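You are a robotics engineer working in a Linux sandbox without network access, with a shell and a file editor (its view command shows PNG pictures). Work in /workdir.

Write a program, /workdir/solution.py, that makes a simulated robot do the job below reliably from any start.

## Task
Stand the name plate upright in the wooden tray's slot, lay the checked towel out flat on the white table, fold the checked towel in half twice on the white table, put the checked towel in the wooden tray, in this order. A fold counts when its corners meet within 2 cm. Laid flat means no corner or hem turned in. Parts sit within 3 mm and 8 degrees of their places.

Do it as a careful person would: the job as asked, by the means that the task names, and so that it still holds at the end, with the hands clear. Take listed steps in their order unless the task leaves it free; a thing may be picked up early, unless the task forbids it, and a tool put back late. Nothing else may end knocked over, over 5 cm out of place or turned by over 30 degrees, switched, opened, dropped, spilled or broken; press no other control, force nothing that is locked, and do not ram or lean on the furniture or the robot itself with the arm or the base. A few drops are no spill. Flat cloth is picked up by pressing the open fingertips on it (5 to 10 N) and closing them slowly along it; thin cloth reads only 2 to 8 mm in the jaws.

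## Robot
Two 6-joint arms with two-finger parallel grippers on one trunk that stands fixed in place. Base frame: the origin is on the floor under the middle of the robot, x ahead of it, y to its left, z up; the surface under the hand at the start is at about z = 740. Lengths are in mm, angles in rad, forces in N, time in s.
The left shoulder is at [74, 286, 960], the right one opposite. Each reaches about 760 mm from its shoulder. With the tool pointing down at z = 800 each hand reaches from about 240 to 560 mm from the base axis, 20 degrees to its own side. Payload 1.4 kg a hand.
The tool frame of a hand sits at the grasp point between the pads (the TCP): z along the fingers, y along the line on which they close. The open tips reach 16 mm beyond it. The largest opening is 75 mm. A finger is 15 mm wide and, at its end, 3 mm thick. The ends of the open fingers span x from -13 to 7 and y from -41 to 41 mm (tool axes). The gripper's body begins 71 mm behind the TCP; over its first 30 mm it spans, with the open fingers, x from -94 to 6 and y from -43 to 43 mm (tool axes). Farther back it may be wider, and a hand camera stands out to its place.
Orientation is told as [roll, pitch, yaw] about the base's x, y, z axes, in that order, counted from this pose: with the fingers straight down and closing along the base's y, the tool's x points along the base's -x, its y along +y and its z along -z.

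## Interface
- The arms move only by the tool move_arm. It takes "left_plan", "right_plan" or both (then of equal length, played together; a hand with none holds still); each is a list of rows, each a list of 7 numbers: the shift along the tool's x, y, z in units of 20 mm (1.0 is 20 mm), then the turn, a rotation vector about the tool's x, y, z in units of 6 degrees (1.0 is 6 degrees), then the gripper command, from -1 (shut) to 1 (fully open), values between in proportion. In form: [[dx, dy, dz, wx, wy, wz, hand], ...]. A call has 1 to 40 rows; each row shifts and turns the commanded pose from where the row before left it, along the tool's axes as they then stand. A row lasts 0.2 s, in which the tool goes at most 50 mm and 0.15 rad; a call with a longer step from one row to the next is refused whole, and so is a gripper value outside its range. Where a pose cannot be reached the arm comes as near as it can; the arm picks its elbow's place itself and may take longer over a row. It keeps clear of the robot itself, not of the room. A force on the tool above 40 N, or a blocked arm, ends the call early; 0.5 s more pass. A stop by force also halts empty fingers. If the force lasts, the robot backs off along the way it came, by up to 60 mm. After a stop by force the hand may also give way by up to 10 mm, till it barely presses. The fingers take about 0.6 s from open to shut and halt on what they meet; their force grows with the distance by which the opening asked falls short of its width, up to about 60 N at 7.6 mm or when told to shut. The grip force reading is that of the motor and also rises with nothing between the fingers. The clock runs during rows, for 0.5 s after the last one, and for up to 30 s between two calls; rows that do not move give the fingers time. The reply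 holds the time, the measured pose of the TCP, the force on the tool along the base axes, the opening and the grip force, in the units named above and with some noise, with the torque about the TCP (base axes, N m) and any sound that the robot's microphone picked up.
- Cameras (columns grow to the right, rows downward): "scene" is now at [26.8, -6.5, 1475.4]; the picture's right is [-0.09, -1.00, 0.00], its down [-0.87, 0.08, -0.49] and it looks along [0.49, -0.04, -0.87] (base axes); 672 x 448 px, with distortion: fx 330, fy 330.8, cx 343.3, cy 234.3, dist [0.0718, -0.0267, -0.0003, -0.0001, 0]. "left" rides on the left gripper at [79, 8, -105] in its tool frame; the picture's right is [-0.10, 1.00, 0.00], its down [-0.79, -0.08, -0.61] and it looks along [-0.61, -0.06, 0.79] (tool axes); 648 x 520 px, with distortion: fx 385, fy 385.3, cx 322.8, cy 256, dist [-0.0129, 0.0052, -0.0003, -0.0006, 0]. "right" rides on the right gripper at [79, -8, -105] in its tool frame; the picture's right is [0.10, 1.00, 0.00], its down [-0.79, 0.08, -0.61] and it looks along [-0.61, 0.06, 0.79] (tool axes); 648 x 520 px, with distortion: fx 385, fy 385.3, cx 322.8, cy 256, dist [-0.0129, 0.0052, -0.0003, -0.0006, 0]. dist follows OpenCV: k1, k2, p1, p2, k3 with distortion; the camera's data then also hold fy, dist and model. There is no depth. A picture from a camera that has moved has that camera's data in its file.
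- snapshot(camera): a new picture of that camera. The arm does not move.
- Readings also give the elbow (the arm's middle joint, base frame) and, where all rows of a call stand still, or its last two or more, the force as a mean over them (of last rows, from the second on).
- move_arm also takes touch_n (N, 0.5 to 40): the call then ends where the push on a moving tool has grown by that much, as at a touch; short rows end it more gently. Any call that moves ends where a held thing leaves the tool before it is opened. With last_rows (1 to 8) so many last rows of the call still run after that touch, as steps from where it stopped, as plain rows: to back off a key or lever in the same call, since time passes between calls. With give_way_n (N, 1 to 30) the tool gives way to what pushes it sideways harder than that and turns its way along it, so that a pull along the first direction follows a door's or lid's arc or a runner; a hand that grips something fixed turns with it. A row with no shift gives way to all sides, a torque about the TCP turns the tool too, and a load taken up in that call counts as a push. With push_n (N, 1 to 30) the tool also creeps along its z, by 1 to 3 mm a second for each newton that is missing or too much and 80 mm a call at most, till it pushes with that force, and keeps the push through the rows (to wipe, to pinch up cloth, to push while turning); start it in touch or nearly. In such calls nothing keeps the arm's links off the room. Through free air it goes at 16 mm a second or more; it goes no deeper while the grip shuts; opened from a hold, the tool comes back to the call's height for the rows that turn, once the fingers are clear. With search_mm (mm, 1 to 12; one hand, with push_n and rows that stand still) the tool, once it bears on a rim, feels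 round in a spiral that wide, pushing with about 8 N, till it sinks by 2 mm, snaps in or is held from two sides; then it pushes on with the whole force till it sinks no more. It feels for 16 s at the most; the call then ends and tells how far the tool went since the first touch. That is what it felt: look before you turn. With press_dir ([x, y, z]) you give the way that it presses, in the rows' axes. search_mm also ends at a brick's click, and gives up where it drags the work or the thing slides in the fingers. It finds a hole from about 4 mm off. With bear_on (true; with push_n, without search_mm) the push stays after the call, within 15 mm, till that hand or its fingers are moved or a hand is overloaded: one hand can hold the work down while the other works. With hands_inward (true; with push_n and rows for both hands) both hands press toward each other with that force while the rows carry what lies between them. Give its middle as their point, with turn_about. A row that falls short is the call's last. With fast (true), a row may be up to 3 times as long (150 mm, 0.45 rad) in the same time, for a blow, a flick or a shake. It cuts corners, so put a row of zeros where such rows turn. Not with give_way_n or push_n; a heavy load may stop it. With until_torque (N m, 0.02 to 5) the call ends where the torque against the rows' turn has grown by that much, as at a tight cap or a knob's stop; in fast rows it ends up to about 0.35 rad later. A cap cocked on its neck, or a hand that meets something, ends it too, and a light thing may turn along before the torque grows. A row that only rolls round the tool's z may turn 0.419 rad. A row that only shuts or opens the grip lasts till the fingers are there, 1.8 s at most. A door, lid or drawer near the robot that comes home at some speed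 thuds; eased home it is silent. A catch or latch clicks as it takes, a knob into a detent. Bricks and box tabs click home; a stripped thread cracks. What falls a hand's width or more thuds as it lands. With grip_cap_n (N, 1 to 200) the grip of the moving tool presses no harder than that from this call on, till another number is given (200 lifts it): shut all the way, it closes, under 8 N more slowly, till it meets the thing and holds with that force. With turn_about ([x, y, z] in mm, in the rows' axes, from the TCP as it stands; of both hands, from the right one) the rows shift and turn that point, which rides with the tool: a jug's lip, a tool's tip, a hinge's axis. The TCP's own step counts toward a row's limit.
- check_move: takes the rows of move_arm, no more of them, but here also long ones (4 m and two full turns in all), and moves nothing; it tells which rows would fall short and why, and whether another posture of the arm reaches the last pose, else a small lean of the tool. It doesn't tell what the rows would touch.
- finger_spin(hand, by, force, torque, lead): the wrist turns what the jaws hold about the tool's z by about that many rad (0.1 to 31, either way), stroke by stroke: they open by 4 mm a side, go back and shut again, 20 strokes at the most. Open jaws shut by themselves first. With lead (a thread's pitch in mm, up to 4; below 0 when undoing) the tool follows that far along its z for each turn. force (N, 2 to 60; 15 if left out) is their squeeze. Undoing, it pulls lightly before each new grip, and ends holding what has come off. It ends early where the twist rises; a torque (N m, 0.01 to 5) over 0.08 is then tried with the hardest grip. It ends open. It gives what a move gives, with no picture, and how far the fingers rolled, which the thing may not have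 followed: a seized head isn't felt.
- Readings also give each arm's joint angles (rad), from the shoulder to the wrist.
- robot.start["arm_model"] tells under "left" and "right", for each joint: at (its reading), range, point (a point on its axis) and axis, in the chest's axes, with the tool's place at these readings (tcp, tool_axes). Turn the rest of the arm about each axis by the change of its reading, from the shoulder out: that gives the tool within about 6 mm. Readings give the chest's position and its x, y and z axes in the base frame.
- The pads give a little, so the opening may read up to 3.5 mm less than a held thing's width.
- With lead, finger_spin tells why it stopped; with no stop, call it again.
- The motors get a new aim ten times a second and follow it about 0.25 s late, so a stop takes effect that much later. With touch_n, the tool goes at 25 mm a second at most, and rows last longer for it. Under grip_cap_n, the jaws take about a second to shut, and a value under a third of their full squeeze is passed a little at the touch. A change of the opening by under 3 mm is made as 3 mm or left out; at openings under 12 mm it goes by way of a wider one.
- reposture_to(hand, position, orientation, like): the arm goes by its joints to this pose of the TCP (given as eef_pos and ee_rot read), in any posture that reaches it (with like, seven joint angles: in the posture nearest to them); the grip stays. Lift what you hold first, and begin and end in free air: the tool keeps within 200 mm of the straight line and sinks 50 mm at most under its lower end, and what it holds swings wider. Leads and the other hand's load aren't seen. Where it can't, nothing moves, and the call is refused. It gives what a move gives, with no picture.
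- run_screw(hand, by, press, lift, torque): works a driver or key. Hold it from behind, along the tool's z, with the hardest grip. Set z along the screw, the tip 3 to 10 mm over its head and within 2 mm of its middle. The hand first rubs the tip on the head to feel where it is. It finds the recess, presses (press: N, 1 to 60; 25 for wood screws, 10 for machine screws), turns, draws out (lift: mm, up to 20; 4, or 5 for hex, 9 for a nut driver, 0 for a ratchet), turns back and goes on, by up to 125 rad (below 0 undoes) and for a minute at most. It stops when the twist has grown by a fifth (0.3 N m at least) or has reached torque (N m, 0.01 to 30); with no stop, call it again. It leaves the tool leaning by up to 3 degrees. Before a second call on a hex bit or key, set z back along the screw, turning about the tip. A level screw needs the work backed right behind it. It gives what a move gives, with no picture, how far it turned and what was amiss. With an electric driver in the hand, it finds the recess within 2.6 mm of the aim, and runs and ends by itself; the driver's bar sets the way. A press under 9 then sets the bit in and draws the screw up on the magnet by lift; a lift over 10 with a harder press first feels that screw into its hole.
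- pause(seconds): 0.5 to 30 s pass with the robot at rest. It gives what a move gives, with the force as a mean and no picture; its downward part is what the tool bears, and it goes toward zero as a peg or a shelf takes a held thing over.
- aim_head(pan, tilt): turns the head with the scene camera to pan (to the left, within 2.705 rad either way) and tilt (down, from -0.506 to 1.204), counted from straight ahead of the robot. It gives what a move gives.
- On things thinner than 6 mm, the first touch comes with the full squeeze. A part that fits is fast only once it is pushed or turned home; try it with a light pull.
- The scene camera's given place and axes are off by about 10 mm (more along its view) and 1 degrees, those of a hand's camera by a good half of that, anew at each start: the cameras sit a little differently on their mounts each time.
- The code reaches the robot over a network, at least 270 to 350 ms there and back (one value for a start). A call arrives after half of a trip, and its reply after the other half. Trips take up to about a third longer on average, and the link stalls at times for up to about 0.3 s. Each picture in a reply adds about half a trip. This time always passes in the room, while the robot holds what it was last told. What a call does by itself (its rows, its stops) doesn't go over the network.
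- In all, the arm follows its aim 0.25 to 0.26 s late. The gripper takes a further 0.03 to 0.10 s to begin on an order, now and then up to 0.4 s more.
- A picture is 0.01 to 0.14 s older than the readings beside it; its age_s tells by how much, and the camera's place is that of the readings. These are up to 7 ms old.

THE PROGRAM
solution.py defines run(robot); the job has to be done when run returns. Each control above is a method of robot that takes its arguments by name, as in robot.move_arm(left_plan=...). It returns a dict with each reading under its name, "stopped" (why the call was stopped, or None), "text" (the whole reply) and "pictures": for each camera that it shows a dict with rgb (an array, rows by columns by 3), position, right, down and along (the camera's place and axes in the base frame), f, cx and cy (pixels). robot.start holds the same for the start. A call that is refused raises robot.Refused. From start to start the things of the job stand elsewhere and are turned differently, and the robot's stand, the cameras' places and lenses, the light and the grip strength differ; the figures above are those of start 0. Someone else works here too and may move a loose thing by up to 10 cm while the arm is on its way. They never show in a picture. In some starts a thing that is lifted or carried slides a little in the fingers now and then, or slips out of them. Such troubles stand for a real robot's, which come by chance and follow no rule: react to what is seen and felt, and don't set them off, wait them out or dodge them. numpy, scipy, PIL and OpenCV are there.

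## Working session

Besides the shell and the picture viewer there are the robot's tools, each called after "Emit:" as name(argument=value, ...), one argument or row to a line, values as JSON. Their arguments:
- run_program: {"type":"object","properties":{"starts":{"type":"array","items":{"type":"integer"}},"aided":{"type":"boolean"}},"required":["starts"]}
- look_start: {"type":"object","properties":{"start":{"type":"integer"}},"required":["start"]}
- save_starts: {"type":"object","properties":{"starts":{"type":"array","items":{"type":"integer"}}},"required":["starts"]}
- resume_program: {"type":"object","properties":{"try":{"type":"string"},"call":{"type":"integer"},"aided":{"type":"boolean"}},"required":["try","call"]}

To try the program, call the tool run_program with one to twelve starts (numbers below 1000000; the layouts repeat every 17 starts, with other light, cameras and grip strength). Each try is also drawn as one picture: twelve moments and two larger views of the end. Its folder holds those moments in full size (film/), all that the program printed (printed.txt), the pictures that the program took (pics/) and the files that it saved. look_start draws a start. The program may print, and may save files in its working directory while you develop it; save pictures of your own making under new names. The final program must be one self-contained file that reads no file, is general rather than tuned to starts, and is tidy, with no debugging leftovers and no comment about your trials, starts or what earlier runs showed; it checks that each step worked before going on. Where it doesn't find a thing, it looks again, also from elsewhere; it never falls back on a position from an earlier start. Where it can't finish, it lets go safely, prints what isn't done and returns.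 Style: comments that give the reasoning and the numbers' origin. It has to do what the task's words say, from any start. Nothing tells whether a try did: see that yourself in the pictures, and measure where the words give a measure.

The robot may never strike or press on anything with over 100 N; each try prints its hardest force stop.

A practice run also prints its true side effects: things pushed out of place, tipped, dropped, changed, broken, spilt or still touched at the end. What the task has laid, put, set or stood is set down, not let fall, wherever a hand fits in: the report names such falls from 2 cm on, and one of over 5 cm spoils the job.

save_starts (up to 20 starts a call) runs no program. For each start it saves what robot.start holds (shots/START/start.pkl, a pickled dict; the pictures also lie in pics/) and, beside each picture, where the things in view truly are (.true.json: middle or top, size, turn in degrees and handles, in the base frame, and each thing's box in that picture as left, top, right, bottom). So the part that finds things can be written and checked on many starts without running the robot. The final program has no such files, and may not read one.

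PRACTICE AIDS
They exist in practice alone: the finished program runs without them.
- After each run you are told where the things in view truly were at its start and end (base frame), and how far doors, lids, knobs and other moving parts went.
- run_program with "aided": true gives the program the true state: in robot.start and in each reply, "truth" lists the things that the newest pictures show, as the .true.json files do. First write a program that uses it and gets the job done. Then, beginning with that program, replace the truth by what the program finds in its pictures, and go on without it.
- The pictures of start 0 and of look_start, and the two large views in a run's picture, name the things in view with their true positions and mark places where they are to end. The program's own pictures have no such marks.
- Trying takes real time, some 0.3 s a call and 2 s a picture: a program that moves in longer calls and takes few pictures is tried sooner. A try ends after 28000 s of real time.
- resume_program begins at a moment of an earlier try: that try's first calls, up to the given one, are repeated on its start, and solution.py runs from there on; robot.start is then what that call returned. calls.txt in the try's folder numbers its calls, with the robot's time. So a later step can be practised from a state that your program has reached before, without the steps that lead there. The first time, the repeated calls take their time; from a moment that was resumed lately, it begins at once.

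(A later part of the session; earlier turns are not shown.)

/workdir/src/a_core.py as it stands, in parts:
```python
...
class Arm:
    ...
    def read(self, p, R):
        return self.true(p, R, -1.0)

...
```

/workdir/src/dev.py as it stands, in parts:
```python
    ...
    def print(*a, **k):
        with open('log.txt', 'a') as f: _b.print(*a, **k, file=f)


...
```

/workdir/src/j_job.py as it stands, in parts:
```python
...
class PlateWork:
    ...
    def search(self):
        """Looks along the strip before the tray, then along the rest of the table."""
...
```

Emit:
run_program(
  starts=[0,1,2,3,4,6,7,8,9,10,11,14],
  aided=true,
)

```text
start 0: the program ran to its end; ended at 670 s after 298 calls; force stops 0; side effects: none; picture: runs/141_start0/film.png
truly, at the start (base frame, mm): name plate middle [210.0, -448.0, 768.0], turned -102.0 degrees; checked towel middle [447.0, 238.0, 759.0], its own corners [[408.0, 245.0, 741.0], [339.0, 164.0, 770.0], [445.0, 144.0, 741.0], [608.0, 287.0, 741.0]], 30% lying open; white table top [480.0, -55.0, 740.0], turned -90.0 degrees; linen tray top [470.0, -420.0, 746.0], turned -90.0 degrees; wooden tray middle [461.0, -420.0, 755.0], turned -90.0 degrees
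truly, at the end (base frame, mm): name plate middle [316.0, -419.0, 774.0], turned -90.0 degrees; checked towel middle [462.0, -426.0, 751.0], its own corners [[581.0, -364.0, 747.0], [519.0, -367.0, 750.0], [558.0, -348.0, 749.0], [540.0, -337.0, 747.0]], 27% lying open; white table top [480.0, -55.0, 740.0], turned -90.0 degrees; linen tray top [470.0, -420.0, 746.0], turned -90.0 degrees; wooden tray middle [461.0, -420.0, 755.0], turned -90.0 degrees
668.8 ['Done: the name plate stands in the slot, and the towel lies in the tray, folded twice.'] ['gaps [62, 21, 49, 43, 28, 36]']

start 1: the program ran to its end; ended at 651 s after 288 calls; force stops 0; side effects: none; picture: runs/141_start1/film.png
truly, at the start (base frame, mm): name plate middle [319.0, -364.0, 768.0], turned -89.0 degrees; checked towel middle [547.0, 238.0, 759.0], its own corners [[508.0, 245.0, 741.0], [439.0, 164.0, 770.0], [545.0, 144.0, 741.0], [708.0, 287.0, 741.0]], 30% lying open; white table top [580.0, -55.0, 740.0], turned -90.0 degrees; linen tray top [570.0, -420.0, 746.0], turned -90.0 degrees; wooden tray middle [561.0, -420.0, 755.0], turned -90.0 degrees
truly, at the end (base frame, mm): name plate middle [415.0, -420.0, 774.0], turned -90.0 degrees; checked towel middle [475.0, -41.0, 745.0], its own corners [[360.0, -93.0, 744.0], [364.0, -82.0, 744.0], [373.0, -127.0, 741.0], [389.0, -75.0, 741.0]], 27% lying open; white table top [580.0, -55.0, 740.0], turned -90.0 degrees; linen tray top [570.0, -420.0, 746.0], turned -90.0 degrees; wooden tray middle [561.0, -420.0, 755.0], turned -90.0 degrees
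650.1 ["Not done: lay the towel out flat, fold it once, fold it again, put it in the tray (Trouble('the towel is not folded twice'))."] ['gaps [11, 54, 34, 45, 36, 26]']

start 2: the program ran to its end; ended at 533 s after 245 calls; force stops 0; side effects: none; picture: runs/141_start2/film.png
truly, at the start (base frame, mm): name plate middle [257.0, -493.0, 768.0], turned -78.0 degrees; checked towel middle [447.0, 238.0, 759.0], its own corners [[408.0, 245.0, 741.0], [339.0, 164.0, 770.0], [445.0, 144.0, 741.0], [608.0, 287.0, 741.0]], 30% lying open; white table top [480.0, -55.0, 740.0], turned -90.0 degrees; linen tray top [470.0, -420.0, 746.0], turned -90.0 degrees; wooden tray middle [461.0, -420.0, 755.0], turned -90.0 degrees
truly, at the end (base frame, mm): name plate middle [316.0, -419.0, 774.0], turned -90.0 degrees; checked towel middle [454.0, 6.0, 747.0], its own corners [[501.0, 17.0, 747.0], [348.0, -92.0, 743.0], [347.0, -96.0, 742.0], [334.0, -3.0, 742.0]], 30% lying open; white table top [480.0, -55.0, 740.0], turned -90.0 degrees; linen tray top [470.0, -420.0, 746.0], turned -90.0 degrees; wooden tray middle [461.0, -420.0, 755.0], turned -90.0 degrees
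532.0 ["Not done: lay the towel out flat, fold it once, fold it again, put it in the tray (Trouble('the towel is not folded twice'))."] ['gaps [187, 93, 168, 4, 191, 90]']

start 3: the program ran to its end; ended at 520 s after 233 calls; force stops 0; side effects: none; picture: runs/141_start3/film.png
truly, at the start (base frame, mm): name plate middle [210.0, -361.0, 768.0], turned -75.0 degrees; checked towel middle [397.0, 238.0, 759.0], its own corners [[358.0, 245.0, 741.0], [289.0, 164.0, 770.0], [395.0, 144.0, 741.0], [558.0, 287.0, 741.0]], 30% lying open; white table top [430.0, -55.0, 740.0], turned -90.0 degrees; linen tray top [420.0, -420.0, 746.0], turned -90.0 degrees; wooden tray middle [411.0, -420.0, 755.0], turned -90.0 degrees
truly, at the end (base frame, mm): name plate middle [266.0, -420.0, 774.0], turned -91.0 degrees; checked towel middle [471.0, -24.0, 744.0], its own corners [[354.0, -69.0, 741.0], [352.0, -67.0, 741.0], [377.0, -122.0, 741.0], [427.0, -73.0, 741.0]], 29% lying open; white table top [430.0, -55.0, 740.0], turned -90.0 degrees; linen tray top [420.0, -420.0, 746.0], turned -90.0 degrees; wooden tray middle [411.0, -420.0, 755.0], turned -90.0 degrees
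519.0 ["Not done: lay the towel out flat, fold it once, fold it again, put it in the tray (Trouble('the towel is not folded twice'))."] ['gaps [2, 70, 73, 60, 57, 75]']

start 4: the program ran to its end; ended at 758 s after 324 calls; force stops 2, the hardest at 40 N; side effects: none; picture: runs/141_start4/film.png
truly, at the start (base frame, mm): name plate middle [249.0, -356.0, 768.0], turned -122.0 degrees; checked towel middle [447.0, 388.0, 759.0], its own corners [[408.0, 395.0, 741.0], [339.0, 314.0, 770.0], [445.0, 294.0, 741.0], [608.0, 437.0, 741.0]], 30% lying open; white table top [480.0, 95.0, 740.0], turned -90.0 degrees; linen tray top [470.0, -270.0, 746.0], turned -90.0 degrees; wooden tray middle [461.0, -270.0, 755.0], turned -90.0 degrees
truly, at the end (base frame, mm): name plate middle [316.0, -270.0, 774.0], turned -90.0 degrees; checked towel middle [474.0, -192.0, 758.0], its own corners [[569.0, -196.0, 748.0], [566.0, -192.0, 747.0], [444.0, 2.0, 741.0], [428.0, -60.0, 750.0]], 27% lying open; white table top [480.0, 95.0, 740.0], turned -90.0 degrees; linen tray top [470.0, -270.0, 746.0], turned -90.0 degrees; wooden tray middle [461.0, -270.0, 755.0], turned -90.0 degrees
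757.1 ["Not done: lay the towel out flat, fold it once, fold it again, put it in the tray (Trouble('the towel is not folded twice'))."] ['gaps [5, 64, 195, 229, 234, 190]']

start 6: the program ran to its end; ended at 541 s after 237 calls; force stops 0; side effects: none; picture: runs/141_start6/film.png
truly, at the start (base frame, mm): name plate middle [207.0, -370.0, 768.0], turned -91.0 degrees; checked towel middle [447.0, 288.0, 759.0], its own corners [[408.0, 295.0, 741.0], [339.0, 214.0, 770.0], [445.0, 194.0, 741.0], [608.0, 337.0, 741.0]], 30% lying open; white table top [480.0, -5.0, 740.0], turned -90.0 degrees; linen tray top [470.0, -370.0, 746.0], turned -90.0 degrees; wooden tray middle [461.0, -370.0, 755.0], turned -90.0 degrees
truly, at the end (base frame, mm): name plate middle [316.0, -369.0, 774.0], turned -90.0 degrees; checked towel middle [460.0, 22.0, 746.0], its own corners [[397.0, -67.0, 747.0], [370.0, -69.0, 742.0], [349.0, -78.0, 742.0], [343.0, 19.0, 741.0]], 31% lying open; white table top [480.0, -5.0, 740.0], turned -90.0 degrees; linen tray top [470.0, -370.0, 746.0], turned -90.0 degrees; wooden tray middle [461.0, -370.0, 755.0], turned -90.0 degrees
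540.6 ["Not done: lay the towel out flat, fold it once, fold it again, put it in the tray (Trouble('the towel is not folded twice'))."] ['gaps [27, 97, 101, 22, 49, 92]']

start 7: the program ran to its end; ended at 712 s after 299 calls; force stops 1, the hardest at 40 N; side effects: none; picture: runs/141_start7/film.png
truly, at the start (base frame, mm): name plate middle [358.0, -180.0, 768.0], turned -115.0 degrees; checked towel middle [547.0, 388.0, 759.0], its own corners [[508.0, 395.0, 741.0], [439.0, 314.0, 770.0], [545.0, 294.0, 741.0], [708.0, 437.0, 741.0]], 30% lying open; white table top [580.0, 95.0, 740.0], turned -90.0 degrees; linen tray top [570.0, -270.0, 746.0], turned -90.0 degrees; wooden tray middle [561.0, -270.0, 755.0], turned -90.0 degrees
truly, at the end (base frame, mm): name plate middle [417.0, -271.0, 774.0], turned -90.0 degrees; checked towel middle [570.0, -269.0, 751.0], its own corners [[666.0, -188.0, 747.0], [647.0, -192.0, 751.0], [657.0, -182.0, 750.0], [647.0, -179.0, 747.0]], 25% lying open; white table top [580.0, 95.0, 740.0], turned -90.0 degrees; linen tray top [570.0, -270.0, 746.0], turned -90.0 degrees
711.6 ['Done: the name plate stands in the slot, and the towel lies in the tray, folded twice.'] ['gaps [19, 10, 21, 14, 11, 13]']

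start 8: the program ran to its end; ended at 710 s after 295 calls; force stops 0; side effects: none; picture: runs/141_start8/film.png
truly, at the start (base frame, mm): name plate middle [329.0, -442.0, 768.0], turned -107.0 degrees; checked towel middle [497.0, 188.0, 759.0], its own corners [[458.0, 195.0, 741.0], [389.0, 114.0, 770.0], [495.0, 94.0, 741.0], [658.0, 237.0, 741.0]], 30% lying open; white table top [530.0, -105.0, 740.0], turned -90.0 degrees; linen tray top [520.0, -470.0, 746.0], turned -90.0 degrees; wooden tray middle [511.0, -470.0, 755.0], turned -90.0 degrees
truly, at the end (base frame, mm): name plate middle [366.0, -470.0, 774.0], turned -90.0 degrees; checked towel middle [449.0, 24.0, 748.0], its own corners [[361.0, 80.0, 745.0], [364.0, -91.0, 741.0], [349.0, -80.0, 744.0], [491.0, 61.0, 755.0]], 34% lying open; white table top [530.0, -105.0, 740.0], turned -90.0 degrees; linen tray top [520.0, -470.0, 746.0], turned -90.0 degrees; wooden tray middle [511.0, -470.0, 755.0], turned -90.0 degrees
709.6 ["Not done: lay the towel out flat, fold it once, fold it again, put it in the tray (Trouble('the towel is not folded twice'))."] ['gaps [171, 200, 131, 18, 160, 198]']

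start 9: the program ran to its end; ended at 673 s after 297 calls; force stops 0; side effects: none; picture: runs/141_start9/film.png
truly, at the start (base frame, mm): name plate middle [276.0, -302.0, 768.0], turned -74.0 degrees; checked towel middle [497.0, 288.0, 759.0], its own corners [[458.0, 295.0, 741.0], [389.0, 214.0, 770.0], [495.0, 194.0, 741.0], [658.0, 337.0, 741.0]], 30% lying open; white table top [530.0, -5.0, 740.0], turned -90.0 degrees; linen tray top [520.0, -370.0, 746.0], turned -90.0 degrees; wooden tray middle [511.0, -370.0, 755.0], turned -90.0 degrees
truly, at the end (base frame, mm): name plate middle [365.0, -370.0, 774.0], turned -90.0 degrees; checked towel middle [508.0, -373.0, 750.0], its own corners [[616.0, -312.0, 771.0], [613.0, -316.0, 751.0], [622.0, -310.0, 750.0], [612.0, -306.0, 747.0]], 25% lying open; white table top [530.0, -5.0, 740.0], turned -90.0 degrees; linen tray top [520.0, -370.0, 746.0], turned -90.0 degrees; wooden tray middle [511.0, -370.0, 755.0], turned -90.0 degrees
672.9 ['Done: the name plate stands in the slot, and the towel lies in the tray, folded twice.'] ['gaps [20, 11, 25, 10, 21, 10]']

start 10: the program ran to its end; ended at 696 s after 292 calls; force stops 0; side effects: none; picture: runs/141_start10/film.png
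truly, at the start (base frame, mm): name plate middle [228.0, -358.0, 768.0], turned -73.0 degrees; checked towel middle [397.0, 388.0, 759.0], its own corners [[358.0, 395.0, 741.0], [289.0, 314.0, 770.0], [395.0, 294.0, 741.0], [558.0, 437.0, 741.0]], 30% lying open; white table top [430.0, 95.0, 740.0], turned -90.0 degrees; linen tray top [420.0, -270.0, 746.0], turned -90.0 degrees; wooden tray middle [411.0, -270.0, 755.0], turned -90.0 degrees
truly, at the end (base frame, mm): name plate middle [266.0, -270.0, 774.0], turned -90.0 degrees; checked towel middle [423.0, -268.0, 756.0], its own corners [[518.0, -190.0, 747.0], [494.0, -192.0, 751.0], [510.0, -191.0, 749.0], [506.0, -190.0, 747.0]], 21% lying open; white table top [430.0, 95.0, 740.0], turned -90.0 degrees; linen tray top [420.0, -270.0, 746.0], turned -90.0 degrees; wooden tray middle [411.0, -270.0, 755.0], turned -90.0 degrees
695.8 ['Done: the name plate stands in the slot, and the towel lies in the tray, folded twice.'] ['gaps [24, 4, 12, 16, 8, 12]']

start 11: the program ran to its end; ended at 639 s after 290 calls; force stops 0; side effects: none; picture: runs/141_start11/film.png
truly, at the start (base frame, mm): name plate middle [181.0, -220.0, 768.0], turned -94.0 degrees; checked towel middle [397.0, 388.0, 759.0], its own corners [[358.0, 395.0, 741.0], [289.0, 314.0, 770.0], [395.0, 294.0, 741.0], [558.0, 437.0, 741.0]], 30% lying open; white table top [430.0, 95.0, 740.0], turned -90.0 degrees; linen tray top [420.0, -270.0, 746.0], turned -90.0 degrees; wooden tray middle [411.0, -270.0, 755.0], turned -90.0 degrees
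truly, at the end (base frame, mm): name plate middle [266.0, -270.0, 774.0], turned -90.0 degrees; checked towel middle [469.0, 60.0, 745.0], its own corners [[337.0, 2.0, 752.0], [398.0, -5.0, 741.0], [401.0, -17.0, 741.0], [421.0, -25.0, 741.0]], 28% lying open; white table top [430.0, 95.0, 740.0], turned -90.0 degrees; linen tray top [420.0, -270.0, 746.0], turned -90.0 degrees; wooden tray middle [411.0, -270.0, 755.0], turned -90.0 degrees
637.8 ["Not done: lay the towel out flat, fold it once, fold it again, put it in the tray (Trouble('the towel is not folded twice'))."] ['gaps [62, 21, 88, 12, 67, 30]']

start 14: the program ran to its end; ended at 756 s after 336 calls; force stops 1, the hardest at 40 N; side effects: none; picture: runs/141_start14/film.png
truly, at the start (base frame, mm): name plate middle [335.0, -290.0, 768.0], turned -83.0 degrees; checked towel middle [547.0, 338.0, 759.0], its own corners [[508.0, 345.0, 741.0], [439.0, 264.0, 770.0], [545.0, 244.0, 741.0], [708.0, 387.0, 741.0]], 30% lying open; white table top [580.0, 45.0, 740.0], turned -90.0 degrees; linen tray top [570.0, -320.0, 746.0], turned -90.0 degrees; wooden tray middle [561.0, -320.0, 755.0], turned -90.0 degrees
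truly, at the end (base frame, mm): name plate middle [417.0, -320.0, 774.0], turned -90.0 degrees; checked towel middle [561.0, -235.0, 755.0], its own corners [[688.0, -264.0, 750.0], [690.0, -263.0, 747.0], [486.0, -46.0, 741.0], [491.0, -73.0, 741.0]], 33% lying open; white table top [580.0, 45.0, 740.0], turned -90.0 degrees; linen tray top [570.0, -320.0, 746.0], turned -90.0 degrees; wooden tray middle [561.0, -320.0, 755.0], turned -90.0 degrees
755.2 ["Not done: lay the towel out flat, fold it once, fold it again, put it in the tray (Trouble('the towel is not folded twice'))."] ['gaps [3, 27, 274, 297, 297, 275]']
```

```bash
cd /workdir && cat > tools/fl.py <<'EOF'
import sys,re
run=sys.argv[1]; pat=sys.argv[2]
for s in sys.argv[3:]:
    L=open(f'/workdir/runs/{run}_start{s}/log.txt').read().split('\n')
    for l in L:
        if re.search(pat,l): print(s, re.sub(r'\s+',' ',l.replace('FOLD ','').replace('true ','').replace('gaps ','g').replace(', ',',').replace('. ',' ').replace('.]',']'))[:190])
EOF
S="0 1 2 3 4 6 7 8 9 10 11 14"; python tools/fl.py 141 'crease' $S | cut -d' ' -f1-3,10-; echo; python tools/fl.py 141 'sight|under |faces |hang|Lost|Reach|STOP' $S
```

```text
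0 #180 t372 364 -101] crease 508,-147,2 509,-147,0 504,285,0 504,278,6 z [0,8,3,0] 8 g[2,9,425,432,432,425]
1 #193 t399 -97] crease 513,-169,3 511,-171,3 530,264,0 532,259,2 z [6,9,3,0] 12 g[2,5,428,435,433,430]
2 #179 t365 -96] crease 502,-163,1 498,-161,0 496,275,0 498,269,7 z [0,8,15,1] 25 g[4,9,432,436,438,430]
3 #171 t353 -96] crease 510,-155,2 511,-152,1 502,283,0 503,276,3 z [0,8,0,2] 8 g[3,7,431,435,438,428]
4 #181 t393 -57] crease 514,-108,2 515,-108,0 501,326,0 502,319,6 z [0,8,10,0] 13 g[2,9,427,434,434,427]
6 #176 t379 364 -103] crease 479,-167,0 455,-157,0 520,269,0 520,262,3 z [8,0,0,0] 16 g[26,7,430,430,437,424]
7 #180 t401 -54] crease 506,-113,1 505,-110,0 495,324,0 494,316,8 z [0,7,2,1] 9 g[3,11,429,434,437,426]
8 #230 t537 -92] crease 491,265,0 507,264,1 489,-167,0 489,-96,0 z [3,2,0,1] 26 g[16,71,361,431,432,360]
9 #180 t377 -96] crease 503,-153,2 504,-152,0 497,284,0 499,277,2 z [0,8,0,0] 8 g[2,7,430,436,437,429]
10 #183 t410 -65] crease 509,-115,1 507,-117,1 510,318,0 509,316,3 z [0,3,0,1] 6 g[2,3,431,435,433,433]
11 #194 t394 -58] crease 496,-95,0 478,-66,27 502,323,0 504,312,3 z [0,9,0,0] 32 g[43,11,407,390,418,379]
14 #182 t384 358 -100] crease 508,-148,3 494,-130,0 502,288,0 505,280,1 z [0,7,1,3] 8 g[23,8,428,418,436,410]

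0 OutOfReach open_up:1792 
0 #198 t434 [345 20] -141.0 [ -3 157] sight -4,74,2 -4,75,0 -438,73,0 -431,73,6 z [4,1,0,0] 8 g[2,8,426,433,433,427]
0 #208 t456 [345 20] -141.0 [-71 42 61 418] under -18,61,50 -15,59,39 -428,73,0 -420,73,4 z [8,38,39,0] 68 g[11,8,404,414,413,406]
0 #214 t467 [345 20] -141.0 [-40 49 300 27] faces 18,58,17 8,61,14 -406,85,0 -402,83,4 z [6,1,17,0] 28 g[11,6,421,415,426,410]
0 #225 t492 [0 0] 0.0 [242 -57 30 27] hang 219,-73,433 218,-64,427 202,-120,56 271,-95,54 z [403,56,54,404] 455 g[10,73,383,375,380,378]
0 #229 t505 [368 -32] -176.0 [ -7 145] sight -33,36,99 -33,32,93 -3,71,2 -65,32,0 z [9,0,2,9] 122 g[7,73,103,103,107,98]
1 OutOfReach open_up:1792 
1 Lost second_fold:2153 sight:2143 
1 Lost second_fold:2153 sight:2143 
1 Lost second_fold:2153 sight:2143 
1 Lost second_fold:2153 sight:2143 
1 Lost second_fold:2153 sight:2143 
1 Lost second_fold:2153 sight:2143 
1 Lost second_fold:2153 sight:2143 
1 #245 t548 [361 33] -142.0 [-24 155] sight -1,94,3 0,95,1 -438,87,0 -433,89,2 z [5,3,1,0] 8 g[3,5,431,438,436,433]
1 #255 t571 [361 33] -142.0 [-82 45 35 418] under -29,83,32 -30,78,17 -435,90,0 -430,91,2 z [5,26,32,0] 64 g[15,5,401,404,406,399]
1 #261 t582 [361 33] -142.0 [-50 48 275 26] faces -3,88,34 -13,64,17 -435,90,0 -430,91,2 z [5,0,34,0] 36 g[30,5,428,422,433,417]
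1 #270 t604 [0 0] 0.0 [290 -58 17 26] hang 282,-96,466 278,-68,453 292,-127,40 306,-106,39 z [416,39,40,394] 466 g[31,25,427,417,427,416]
1 Lost second_fold:2157 lay_in_u:2240 sight:2143 
2 OutOfReach open_up:1792 
2 #197 t426 [352 23] -139.0 [ 25 142] sight 20,75,2 18,72,1 -409,91,0 -403,93,7 z [7,15,2,0] 19 g[3,9,424,428,429,423]
2 #208 t450 [352 23] -139.0 [-59 40 28 416] under -42,53,30 4,12,17 -408,92,0 -403,94,6 z [7,53,40,0] 69 g[63,8,364,420,369,415]
2 #214 t461 [352 23] -139.0 [-27 43 265 19] faces 18,43,37 22,60,22 -408,92,0 -403,94,6 z [7,18,22,0] 37 g[22,8,426,433,432,427]
2 #225 t485 [0 0] 0.0 [242 -57 18 19] hang 263,-81,414 228,-74,459 274,-71,30 255,3,10 z [34,33,459,30] 459 g[57,78,412,431,384,456]
2 #229 t498 [354 -4] -180.0 [ -9 170] sight -164,-48,24 -54,72,124 2,93,0 16,0,1 z [15,0,0,0] 124 g[191,94,189,138,221,159]
3 #188 t414 [312 30] -145.0 [ -5 152] sight -6,82,2 -9,83,1 -445,45,0 -439,47,3 z [4,0,2,0] 13 g[3,7,433,437,440,430]
3 #200 t440 [312 30] -145.0 [-80 50 35 421] under -59,68,60 -49,70,58 -434,51,0 -427,53,3 z [6,37,58,0] 70 g[10,7,373,389,380,383]
3 #206 t451 [312 30] -145.0 [-46 50 281 27] faces -1,70,19 -2,71,18 -434,51,0 -427,53,3 z [6,0,18,0] 25 g[2,7,426,432,433,425]
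3 #215 t472 [0 0] 0.0 [249 -58 20 27] hang 228,-79,447 222,-78,429 271,-114,34 285,-93,38 z [406,414,429,34] 451 g[19,25,413,399,416,396]
3 Lost second_fold:2157 lay_in_u:2240 sight:2143 
4 OutOfReach open_up:1792 
4 #199 t457 [353 26] -143.0 [ -2 150] sight -9,78,2 -9,81,0 -442,61,0 -435,62,6 z [7,4,0,0] 9 g[3,9,426,433,433,426]
4 #210 t483 [353 26] -143.0 [-72 43 41 423] under -19,56,53 -17,54,46 -438,63,0 -432,64,6 z [7,25,46,0] 67 g[7,8,415,423,422,416]
4 #216 t495 [353 26] -143.0 [-40 46 284 29] faces -2,64,29 -4,65,27 -438,63,0 -432,64,6 z [7,2,29,0] 30 g[2,8,430,435,436,428]
4 #225 t518 [0 0] 0.0 [245 2 49 29] hang 248,-18,460 240,-16,455 272,-53,29 297,-34,30 z [406,432,29,30] 460 g[9,31,433,428,433,429]
4 #229 t532 [357 16] -175.0 [ -2 150] sight -62,38,119 -58,35,116 -10,74,1 -60,27,0 z [1,0,1,3] 122 g[5,68,119,130,134,116]
4 #282 STOPPED stopped in row 10 (right hand): the force on the tool passed its limit at 40 N (the readings are fro [array([-1.,-0., 0]),array([-1., 0., 0])]
4 #310 STOPPED stopped in row 12 (right hand): the force on the tool passed its limit at 40 N (the readings are fro [array([0.,0.,0]),array([ 0., 1.,-0])]
6 OutOfReach open_up:1792 
6 #193 t440 [342 23] -144.0 [-12 144] sight -7,72,0 -11,56,0 -446,67,0 -439,68,3 z [9,1,0,0] 17 g[16,7,432,435,439,428]
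6 #203 t461 [342 23] -144.0 [-75 42 34 419] under -70,57,75 -55,66,50 -437,70,0 -429,71,2 z [11,34,22,0] 75 g[30,8,366,385,374,377]
6 #209 t472 [342 23] -144.0 [-43 44 276 18] faces -3,55,29 -4,53,26 -435,70,0 -428,71,2 z [10,0,29,0] 38 g[3,7,426,432,433,425]
6 #218 t493 [0 0] 0.0 [243 -58 34 18] hang 252,-70,424 225,-75,440 235,-81,24 278,16,3 z [21,26,440,400] 446 g[31,108,430,416,400,449]
6 #222 t506 [348 7] -181.0 [-12 164] sight -94,76,81 -62,82,106 -3,85,1 3,-9,0 z [0,1,0,11] 112 g[40,95,153,120,121,155]
7 OutOfReach open_up:1792 
7 #198 t464 [357 14] -141.0 [ -0 152] sight 6,78,1 3,78,0 -429,76,0 -422,75,6 z [3,3,1,0] 8 g[3,9,428,433,436,426]
7 #208 t488 [357 14] -141.0 [-69 41 42 418] under -13,60,37 -2,49,27 -415,77,0 -408,76,5 z [3,47,27,0] 72 g[18,8,396,414,403,407]
7 #214 t500 [357 14] -141.0 [-39 47 283 24] faces 17,64,13 13,60,9 -415,77,0 -408,76,5 z [3,1,13,0] 26 g[7,8,426,429,433,422]
7 #222 t520 [0 0] 0.0 [289 6 37 24] hang 267,-19,419 265,-15,413 301,-27,34 323,-21,41 z [78,432,419,41] 444 g[7,23,382,380,386,376]
7 #226 t532 [374 45] -179.0 [ -4 149] sight -32,62,89 -38,59,79 2,80,3 -8,81,0 z [0,0,3,13] 112 g[12,11,94,89,94,87]
7 #285 STOPPED stopped in row 12 (right hand): the force on the tool passed its limit at 40 N (the readings are fro [array([-1.,-0.,-0]),array([-1., 0., 0])]
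8 OutOfReach open_up:1792 
8 OutOfReach open_up:1792 
8 #248 t600 [346 26] -148.0 [ -9 151] sight -430,30,0 -430,47,1 4,76,0 -65,68,0 z [2,0,0,1] 23 g[16,70,366,435,437,365]
8 #258 t624 [346 26] -148.0 [-73 41 23 422] under -426,31,0 -425,49,1 -6,46,43 -61,52,2 z [2,29,43,1] 65 g[18,69,364,421,422,363]
8 #264 t636 [346 26] -148.0 [-40 47 266 23] faces -426,31,0 -425,49,1 6,61,27 -60,64,0 z [2,0,27,1] 27 g[18,71,367,432,434,365]
8 #275 t661 [0 0] 0.0 [243 -57 23 23] hang 299,100,0 237,-106,24 218,-80,442 215,89,292 z [129,68,24,15] 445 g[216,225,304,419,484,332]
8 #279 t674 [355 -16] -167.0 [ 8 171] sight -33,-97,12 3,68,0 -33,72,109 -172,-34,16 z [21,12,0,0] 114 g[170,198,152,115,195,205]
9 OutOfReach open_up:1792 
9 #198 t439 [345 28] -146.0 [ 2 155] sight 0,76,2 0,78,0 -436,39,0 -429,41,2 z [5,1,0,0] 13 g[3,7,432,438,439,431]
9 #208 t463 [345 28] -146.0 [-69 46 41 423] under -17,65,49 -9,59,44 -427,43,0 -420,46,2 z [7,40,44,0] 71 g[11,7,406,420,413,413]
9 #214 t474 [345 28] -146.0 [-36 47 283 29] faces 8,62,26 4,65,26 -427,43,0 -420,46,2 z [7,0,26,0] 29 g[5,7,430,433,437,426]
9 #225 t497 [0 0] 0.0 [243 -57 29 29] hang 229,-79,457 225,-78,452 233,-81,25 261,-69,29 z [403,74,452,29] 457 g[6,30,429,427,432,424]
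9 #229 t510 [360 3] -182.0 [ -5 152] sight -49,77,117 -48,77,113 1,76,3 -24,62,0 z [0,0,3,15] 117 g[4,29,120,120,124,116]
10 #199 t469 [320 28] -143.0 [ 0 157] sight -3,80,1 -2,79,1 -440,70,0 -437,69,3 z [3,1,1,0] 6 g[2,4,434,438,436,435]
10 #209 t492 [320 28] -143.0 [-70 45 40 420] under -27,75,53 -23,69,49 -431,71,0 -429,70,3 z [2,16,53,0] 65 g[8,3,404,410,407,408]
10 #215 t503 [320 28] -143.0 [-39 54 275 23] faces 1,76,31 0,73,28 -431,71,0 -429,70,3 z [2,0,31,0] 32 g[4,3,431,433,434,430]
10 #225 t527 [0 0] 0.0 [246 2 36 23] hang 239,-24,455 236,-21,445 254,-36,28 286,-23,29 z [384,430,28,43] 455 g[10,34,428,417,427,418]
10 #229 t541 [368 46] -180.0 [ -2 158] sight -47,70,117 -45,65,111 -3,80,4 -23,66,0 z [0,0,4,2] 117 g[8,24,119,115,121,113]
11 #212 t456 [330 13] -134.0 [ -4 139] sight -5,64,0 -45,57,22 -431,106,0 -419,107,3 z [6,0,0,0] 25 g[46,11,416,388,427,377]
11 #220 t476 [330 13] -134.0 [-73 39 20 415] under -25,41,33 -35,32,30 -426,107,0 -416,109,3 z [8,15,33,0] 64 g[14,11,398,399,408,389]
11 #226 t488 [330 13] -134.0 [-40 41 263 1] faces -5,15,1 -19,11,0 -413,116,0 -401,116,3 z [8,9,14,0] 33 g[14,11,408,407,419,396]
11 Lost second_fold:2156 take_end:2193 
11 #243 t529 [314 39] -146.0 [ -6 143] sight -6,56,0 -14,41,0 -426,57,0 -415,59,3 z [7,14,0,0] 19 g[17,11,409,411,420,400]
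11 #254 t553 [314 39] -146.0 [-74 37 35 419] under -30,38,35 -8,48,0 -419,58,0 -409,61,3 z [7,42,0,0] 72 g[42,11,381,411,391,401]
11 #260 t564 [314 39] -146.0 [-44 43 273 27] faces 4,22,12 7,58,2 -409,65,0 -399,66,3 z [7,0,2,0] 34 g[37,11,406,417,417,406]
11 #272 t591 [0 0] 0.0 [242 3 34 23] hang 198,-2,406 222,-9,387 234,-23,53 273,-20,62 z [419,406,62,378] 440 g[31,40,352,334,355,329]
11 Lost second_fold:2157 lay_in_u:2240 sight:2138 
14 OutOfReach open_up:1792 
14 #200 t445 [347 29] -145.0 [ 2 154] sight -8,77,3 -26,63,0 -445,55,0 -439,58,1 z [6,0,3,0] 8 g[23,6,432,419,438,413]
14 #209 t466 [347 29] -145.0 [-68 44 22 414] under -17,56,45 -42,29,28 -439,55,0 -433,58,1 z [6,34,45,0] 68 g[41,6,418,398,424,392]
14 #215 t477 [347 29] -145.0 [-36 48 266 30] faces -3,71,36 -7,67,19 -439,55,0 -433,58,1 z [6,0,36,0] 36 g[18,6,431,432,437,426]
14 Lost second_fold:2156 take_end:2194 take_edge:2057 
14 #239 t528 [342 15] -143.0 [ 0 155] sight -8,76,6 -10,72,0 -443,60,0 -437,63,1 z [6,0,6,0] 15 g[7,6,429,433,435,427]
14 #249 t549 [342 15] -143.0 [-70 46 33 418] under -46,48,56 -35,29,24 -438,59,0 -431,62,1 z [6,51,30,0] 74 g[38,7,389,404,395,397]
14 #255 t561 [342 15] -143.0 [-37 48 270 26] faces -13,72,38 -14,68,15 -438,59,0 -431,62,1 z [6,0,38,0] 38 g[23,7,419,423,426,416]
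14 #264 t582 [0 0] 0.0 [279 -53 15 26] hang 285,-85,454 267,-71,442 294,-102,26 310,-79,24 z [406,410,26,26] 455 g[25,28,430,418,428,420]
14 #268 t595 [353 -25] -178.0 [ -5 156] sight -71,61,121 -60,44,106 -6,73,1 -31,59,0 z [1,0,1,14] 121 g[25,28,127,121,136,111]
14 #322 STOPPED stopped in row 11 (right hand): the force on the tool passed its limit at 40 N (the readings are fro [array([-0.,-0., 1]),array([2.,2.,0])]
```

```bash
cd /workdir && S="0 4 7 9 10 14"; python tools/fl.py 141 ' low | off |patted|side|under2|faces2| rim |stowed' $S | grep -v offset | cut -c1-170; echo; python tools/fl.py 141 'edge' 0 1 2 3 4 6 7 9 10 14| tr '\n' ';'
```

```text
0 #232 t510 [368 -32] -176.0 [-50 46 30 27] low -4,47,4 -34,55,7 -4,71,2 -66,31,0 z [10,1,2,4] 31 g[30,74,63,34,24,40]
0 #238 t521 [368 -32] -176.0 [-27 83 274 152] off 0,51,0 -38,55,4 -4,71,2 -65,31,0 z [9,0,2,2] 26 g[39,73,68,38,20,36]
0 #242 t534 [368 -32] -176.0 [152 477 323 152] patted 23,46,0 -39,48,3 -3,70,3 -65,31,0 z [8,12,0,1] 20 g[63,73,89,43,35,30]
0 #244 t540 [ 466 -429] -1.0 [0 0] stowed? -122,346,0 -59,350,3 -94,325,3 -36,370,0 z [8,12,0,1] 20 g[63,73,89,43,35,30]
0 #253 t563 [ 465 -429] -1.0 [0 0] stowed? -119,610,0 -117,546,3 -141,582,2 -98,523,0 z [12,0,1,9] 21 g[64,73,90,43,36,30]
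0 #260 t582 [ 466 -429] -1.0 [0 0] stowed? 23,605,0 -39,580,3 -12,615,2 -54,555,0 z [0,0,6,9] 24 g[67,73,92,44,37,29]
0 #266 t598 [ 466 -429] -1.0 [0 0] stowed? 44,567,0 -20,561,4 14,587,2 -43,541,0 z [0,0,5,9] 24 g[65,73,91,43,36,30]
0 #270 t605 [409 66] -1.0 [ 7 35] side 110,73,0 45,67,4 79,93,2 22,47,0 z [0,0,5,9] 24 g[65,73,91,43,36,30]
0 #285 t636 [409 66] -1.0 [ 28 -31 34 749] under2 98,70,0 36,62,4 69,91,2 15,41,0 z [0,37,50,8] 73 g[62,73,87,44,35,29]
0 #291 t650 [409 66] -1.0 [ 25 -46 270 30] faces2 103,75,0 40,64,4 73,92,2 19,44,0 z [0,12,6,5] 43 g[63,73,89,44,34,29]
0 #293 t656 [ 466 -429] -1.0 [ 15 194 270 30] rim 101,297,0 34,294,3 71,318,2 11,275,0 z [2,12,19,43] 91 g[67,73,92,44,35,29]
0 #298 t669 [ 464 -429] -1.0 [8328 0] stowed? 115,66,6 53,62,9 92,82,8 74,93,6 z [6,19,21,31] 36 g[62,21,49,43,28,36]
4 #232 t538 [357 16] -175.0 [-50 49 32 29] low -14,63,36 -14,62,33 -10,74,1 -60,27,0 z [14,0,1,13] 36 g[3,68,68,34,37,66]
4 #238 t548 [357 16] -175.0 [-26 86 270 148] off -9,71,3 -10,72,1 -9,70,0 -61,25,0 z [14,0,3,13] 17 g[2,69,70,2,3,70]
4 #242 t563 [357 16] -175.0 [150 523 322 148] patted -9,72,3 -10,72,2 -9,70,0 -61,25,0 z [14,0,3,13] 15 g[1,69,70,3,3,70]
4 #244 t568 [ 457 -277] -1.0 [0 0] stowed? -89,219,3 -88,219,2 -89,221,0 -42,272,0 z [14,0,3,13] 15 g[1,69,70,3,3,70]
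4 #251 t589 [ 457 -278] -1.0 [0 0] stowed? -140,427,3 -140,427,2 -139,427,0 -83,386,0 z [0,3,13,14] 16 g[1,69,70,2,3,70]
4 #258 t610 [ 458 -277] -1.0 [0 0] stowed? 30,461,3 29,461,2 29,459,0 -3,399,0 z [3,14,14,0] 16 g[1,68,70,2,3,69]
4 #265 t627 [ 457 -277] -1.0 [0 0] stowed? 56,424,3 55,425,2 56,423,0 5,377,0 z [3,13,14,0] 16 g[1,68,69,3,3,69]
4 #269 t635 [412 57] -1.0 [ 2 36] side 109,90,3 108,91,2 109,89,0 58,43,0 z [3,13,14,0] 16 g[1,68,69,3,3,69]
4 #283 t664 [412 57] -1.0 [-19 -64 35 748] under2 99,90,3 98,90,2 98,88,0 48,41,0 z [3,42,42,0] 72 g[1,68,70,2,3,70]
4 #289 t679 [412 57] -1.0 [ 23 -40 275 0] faces2 100,89,3 99,90,2 99,88,0 48,42,0 z [3,12,7,0] 22 g[1,68,70,2,3,70]
4 #293 t688 [ 457 -277] -1.0 [0 0] stowed? 48,414,3 47,415,2 47,413,0 -4,369,0 z [12,5,0,3] 20 g[1,68,69,2,3,69]
4 #297 t695 [402 51] -4.0 [ 3 36] side 107,91,3 106,92,2 106,90,0 56,44,0 z [12,5,0,3] 20 g[1,68,69,2,3,69]
4 #311 t725 [402 51] -4.0 [-20 -60 35 751] under2 100,94,3 99,95,2 100,93,0 52,45,0 z [2,51,43,0] 72 g[1,68,68,2,3,69]
4 #317 t740 [402 51] -4.0 [ 22 -39 273 29] faces2 99,105,3 98,106,2 98,104,0 55,50,0 z [2,12,1,0] 27 g[1,68,70,2,3,70]
4 #319 t744 [ 457 -277] -1.0 [ 10 190 273 29] rim 79,329,4 80,331,2 36,387,2 11,323,0 z [2,4,0,4] 58 g[3,68,68,70,71,69]
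4 #324 t757 [ 457 -279] -1.0 [4964 792] stowed? 110,84,7 107,88,6 -17,280,0 -32,218,9 z [0,0,19,6] 45 g[5,64,195,229,234,190]
7 #229 t538 [374 45] -179.0 [-51 49 37 24] low 0,69,14 -12,66,7 2,80,3 -8,81,0 z [0,0,3,3] 33 g[14,11,20,20,15,17]
7 #235 t549 [374 45] -179.0 [-27 87 270 154] off 2,72,4 -11,69,3 2,80,3 -8,81,0 z [0,0,3,4] 30 g[14,11,14,17,8,12]
7 #239 t563 [374 45] -179.0 [135 562 322 154] patted 7,71,1 -12,71,3 2,81,2 -8,81,0 z [0,0,2,4] 22 g[20,11,18,18,11,11]
7 #241 t568 [ 570 -269] -0.0 [0 0] stowed? -202,243,1 -182,243,3 -197,233,2 -186,233,0 z [0,0,2,4] 22 g[20,11,18,18,11,11]
7 #248 t589 [ 570 -269] -0.0 [0 0] stowed? -227,439,2 -224,419,4 -235,433,2 -235,422,0 z [0,2,5,2] 23 g[20,11,18,17,10,12]
7 #255 t609 [ 570 -269] -0.0 [0 0] stowed? -79,449,3 -98,441,3 -87,455,2 -98,452,0 z [2,5,2,0] 22 g[20,11,19,17,10,11]
7 #262 t626 [ 570 -269] -0.0 [0 0] stowed? -48,417,3 -68,415,3 -54,426,2 -65,426,0 z [2,6,1,0] 22 g[20,11,19,17,10,11]
7 #268 t642 [ 570 -269] -0.0 [0 0] stowed? -40,406,3 -60,405,3 -45,415,2 -56,416,0 z [2,6,1,0] 22 g[20,11,19,18,10,12]
7 #272 t650 [431 65] 1.0 [ 5 35] side 100,70,3 80,70,3 95,79,2 84,81,0 z [2,6,1,0] 22 g[20,11,19,18,10,12]
7 #286 t679 [431 65] 1.0 [-13 -56 24 746] under2 93,66,2 71,67,3 85,78,3 74,78,0 z [3,34,51,0] 75 g[22,11,22,17,13,11]
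7 #292 t694 [431 65] 1.0 [ 29 -45 269 30] faces2 96,85,0 74,84,4 87,96,2 76,95,0 z [2,0,11,0] 35 g[22,11,21,17,13,11]
7 #294 t698 [ 570 -269] -0.0 [ 15 193 269 30] rim 71,315,0 50,312,4 63,324,0 52,323,0 z [0,0,42,37] 83 g[21,11,20,18,12,11]
7 #299 t712 [ 570 -269] -0.0 [9100 0] stowed? 95,81,6 76,77,10 86,87,9 76,90,6 z [6,6,20,6] 33 g[19,10,21,14,11,13]
9 #232 t515 [360 3] -182.0 [-47 50 29 29] low -2,65,31 -17,73,17 -1,77,6 -28,63,0 z [14,0,6,15] 32 g[22,30,40,19,27,22]
9 #238 t525 [360 3] -182.0 [-28 88 272 148] off 1,69,19 -11,73,7 -2,78,5 -28,64,0 z [14,0,5,15] 24 g[18,30,35,11,16,20]
9 #242 t539 [360 3] -182.0 [ 90 525 322 148] patted 0,72,22 -11,73,5 -2,79,3 -27,65,0 z [14,0,3,15] 22 g[20,29,35,11,20,18]
9 #244 t544 [ 517 -377] -1.0 [0 0] stowed? -161,305,22 -150,304,5 -160,298,3 -135,312,0 z [14,0,3,15] 22 g[20,29,35,11,20,18]
9 #251 t565 [ 517 -377] -1.0 [0 0] stowed? -197,514,20 -196,502,5 -204,511,3 -186,487,0 z [0,3,15,14] 22 g[19,30,35,12,18,18]
9 #259 t587 [ 517 -377] -1.0 [0 0] stowed? -37,548,19 -49,546,5 -42,554,4 -63,533,0 z [4,15,14,0] 22 g[18,29,35,10,16,19]
9 #265 t603 [ 517 -377] -1.0 [0 0] stowed? -12,516,19 -25,517,5 -15,523,4 -40,510,0 z [4,15,14,0] 22 g[19,29,35,11,16,18]
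9 #269 t611 [408 63] -1.0 [ 5 36] side 100,78,19 87,78,5 97,85,4 71,71,0 z [4,15,14,0] 22 g[19,29,35,11,16,18]
9 #283 t640 [408 63] -1.0 [ 29 -27 32 748] under2 87,77,19 76,78,5 86,85,4 60,70,0 z [4,49,55,0] 69 g[17,30,33,12,17,18]
9 #290 t655 [408 63] -1.0 [ 25 -43 273 29] faces2 88,81,20 78,81,4 87,87,3 61,73,0 z [3,13,9,0] 39 g[18,29,34,10,18,19]
9 #292 t660 [ 517 -377] -1.0 [ 13 193 273 29] rim 79,301,22 70,299,3 80,305,0 53,292,0 z [0,12,35,22] 85 g[21,29,34,12,22,18]
9 #297 t673 [ 517 -377] -1.0 [7608 0] stowed? 98,66,30 95,62,10 104,68,9 94,72,6 z [15,12,6,9] 30 g[20,11,25,10,21,10]
10 #232 t546 [368 46] -180.0 [-53 56 36 23] low -13,75,37 -33,78,20 -3,80,4 -23,66,0 z [0,0,4,0] 38 g[26,24,39,34,34,25]
10 #238 t557 [368 46] -180.0 [-27 92 281 147] off -1,86,7 -22,85,2 -5,85,3 -24,68,0 z [0,0,7,0] 29 g[21,25,30,17,5,17]
10 #242 t571 [368 46] -180.0 [110 568 321 147] patted 5,79,4 -18,81,3 0,81,2 -18,65,0 z [0,0,4,0] 22 g[24,24,28,19,5,16]
10 #244 t576 [ 417 -273] -0.0 [0 0] stowed? -56,239,4 -32,237,3 -51,237,2 -32,253,0 z [0,0,4,0] 22 g[24,24,28,19,5,16]
10 #250 t595 [ 417 -273] -0.0 [0 0] stowed? -65,449,5 -68,424,3 -66,444,3 -53,424,0 z [5,0,0,0] 22 g[25,24,27,20,5,15]
10 #256 t614 [ 417 -273] -1.0 [0 0] stowed? 111,410,5 87,414,3 106,413,3 87,399,0 z [5,0,0,0] 22 g[24,23,26,19,6,15]
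10 #262 t630 [ 417 -273] -1.0 [0 0] stowed? 100,408,6 75,412,3 95,410,3 75,397,0 z [6,0,0,0] 22 g[25,24,27,20,6,15]
10 #266 t638 [415 58] -1.0 [ 4 35] side 105,78,6 80,82,3 100,80,3 80,67,0 z [6,0,0,0] 22 g[25,24,27,20,6,15]
10 #279 t665 [415 58] -1.0 [ 31 -25 50 750] under2 101,83,2 77,85,3 97,85,2 78,69,0 z [2,23,49,0] 68 g[24,24,27,20,4,16]
10 #285 t680 [415 58] -1.0 [ 27 -43 294 38] faces2 104,89,4 80,91,4 100,91,3 82,76,0 z [4,0,14,0] 34 g[24,24,26,20,4,15]
10 #287 t683 [ 417 -273] -1.0 [ 20 191 294 36] rim 94,313,0 70,313,3 90,312,1 70,297,0 z [0,0,14,23] 79 g[24,25,28,20,4,16]
10 #292 t696 [ 417 -273] -1.0 [8448 0] stowed? 100,84,6 76,81,10 92,82,8 88,83,6 z [6,10,17,17] 39 g[24,4,12,16,8,12]
14 #224 t492 [347 29] -145.0 [-38 49 0 30] low -5,73,38 -10,68,21 -433,51,0 -427,54,1 z [6,0,38,0] 38 g[18,6,423,424,429,418]
14 #230 t502 [347 29] -145.0 [-16 87 241 152] off 0,83,7 -1,79,0 -433,51,0 -427,54,1 z [6,0,7,0] 15 g[8,6,428,433,434,426]
14 #234 t517 [347 29] -145.0 [395 394 318 152] patted 0,84,6 0,80,0 -433,51,0 -427,54,1 z [6,0,6,0] 15 g[7,6,429,433,435,427]
14 #271 t600 [353 -25] -178.0 [-48 53 15 26] low -21,75,42 -22,70,18 -5,73,1 -31,59,0 z [13,0,1,10] 42 g[24,29,46,24,44,23]
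14 #277 t611 [353 -25] -178.0 [-24 89 259 152] off -14,85,9 -10,74,0 -5,72,0 -31,59,0 z [13,0,9,10] 16 g[14,28,32,5,18,25]
14 #281 t624 [353 -25] -178.0 [123 490 318 152] patted -13,85,5 -8,75,0 -5,72,0 -30,59,0 z [13,0,5,10] 14 g[12,27,31,4,16,27]
14 #283 t630 [ 561 -330] -1.0 [0 0] stowed? -195,216,5 -200,226,0 -203,229,0 -180,243,0 z [13,0,5,10] 14 g[12,27,31,4,16,27]
14 #292 t653 [ 561 -329] -1.0 [0 0] stowed? -221,495,5 -211,501,0 -208,505,0 -193,480,0 z [0,5,9,13] 13 g[12,28,31,5,16,27]
14 #299 t673 [ 561 -329] -1.0 [0 0] stowed? -57,520,5 -50,512,0 -46,510,1 -66,491,0 z [5,9,13,0] 13 g[11,28,31,4,15,27]
14 #305 t689 [ 561 -329] -1.0 [0 0] stowed? -31,483,5 -27,474,0 -23,471,1 -49,459,0 z [5,9,13,0] 13 g[11,28,30,5,15,26]
14 #309 t697 [432 63] -1.0 [ 5 35] side 102,93,5 107,84,0 111,80,1 85,69,0 z [5,9,13,0] 13 g[11,28,30,5,15,26]
14 #323 t723 [432 63] -1.0 [-23 -69 55 744] under2 95,92,5 100,83,0 104,80,1 79,67,0 z [5,42,38,0] 70 g[11,28,30,5,14,26]
14 #329 t738 [432 63] -1.0 [ 22 -47 292 33] faces2 93,93,6 99,84,0 103,81,1 78,68,0 z [6,11,13,0] 28 g[11,28,30,5,15,26]
14 #331 t742 [ 561 -329] -1.0 [ 14 192 292 33] rim 78,327,3 80,328,0 16,396,1 -4,379,0 z [1,10,5,4] 67 g[3,27,97,93,92,98]
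14 #336 t755 [ 561 -329] -1.0 [4600 644] stowed? 125,67,9 127,68,6 -79,282,0 -74,255,0 z [0,0,22,17] 50 g[3,27,274,297,297,275]

0 #205 edge 6.1 [-0.9 -7.3 -1 ];0 #222 edge 3.0 [-2.8 -2.8 -1 ];0 #282 edge 3.4 [-1.7 -2.5 -2.2];1 #252 edge 3.5 [-9.5 2.1 1.1];1 #267 edge 2.0 [ 0.3 -3.7 -0.2];2 #205 edge 2.8 [ 0.2 -7 0.6];2 #222 edge 1.8 [-11.5 -9.8 -2.9];3 #197 edge 3.5 [ 0.7 -5.2 -1.5];3 #212 edge 2.0 [-1.2 -5.6 -2.4];4 #207 edge 4.1 [ 1.1 -6.3 -0.9];4 #222 edge 5.2 [ 1.2 -4.9 -1.4];4 #280 edge 7.2 [-1.6 -4.9 -1.1];4 #308 edge 7.8 [-1 -6.9 -0.2];6 #200 edge 3.4 [ 1.4 -6.8 1.4];6 #215 edge 3.4 [ 3.4 -6.7 0.7];7 #205 edge 4.2 [ 0.1 -7.8 -0.6];7 #219 edge 4.0 [-5.5 -2.4 -1 ];7 #283 edge 2.4 [ 2.7 -3.8 -0 ];9 #205 edge 4.1 [ 0.8 -9.5 -1.4];9 #222 edge 6.6 [-4.6 -8.4 -1.7];9 #280 edge 6.7 [-2.5 -5.5 -2.2];10 #206 edge 4.0 [ 0.1 -4.8 1.5];10 #222 edge 3.6 [-3.2 -1.7 1.3];10 #276 edge 5.0 [-3 -3.1 0.1];14 #206 edge 2.2 [-2.4 -4.5 -0.3];14 #222 edge 0.0 [-1.9 -2 -1.9];14 Lost second_fold:2156 take_end:2194 take_edge:2057 ;14 #246 edge 3.7 [-1.7 -3.6 0 ];14 #261 edge 1.5 [-0.2 -5.2 -1.2];14 #320 edge 6.7 [-2.1 -3.3 -0.7];
```

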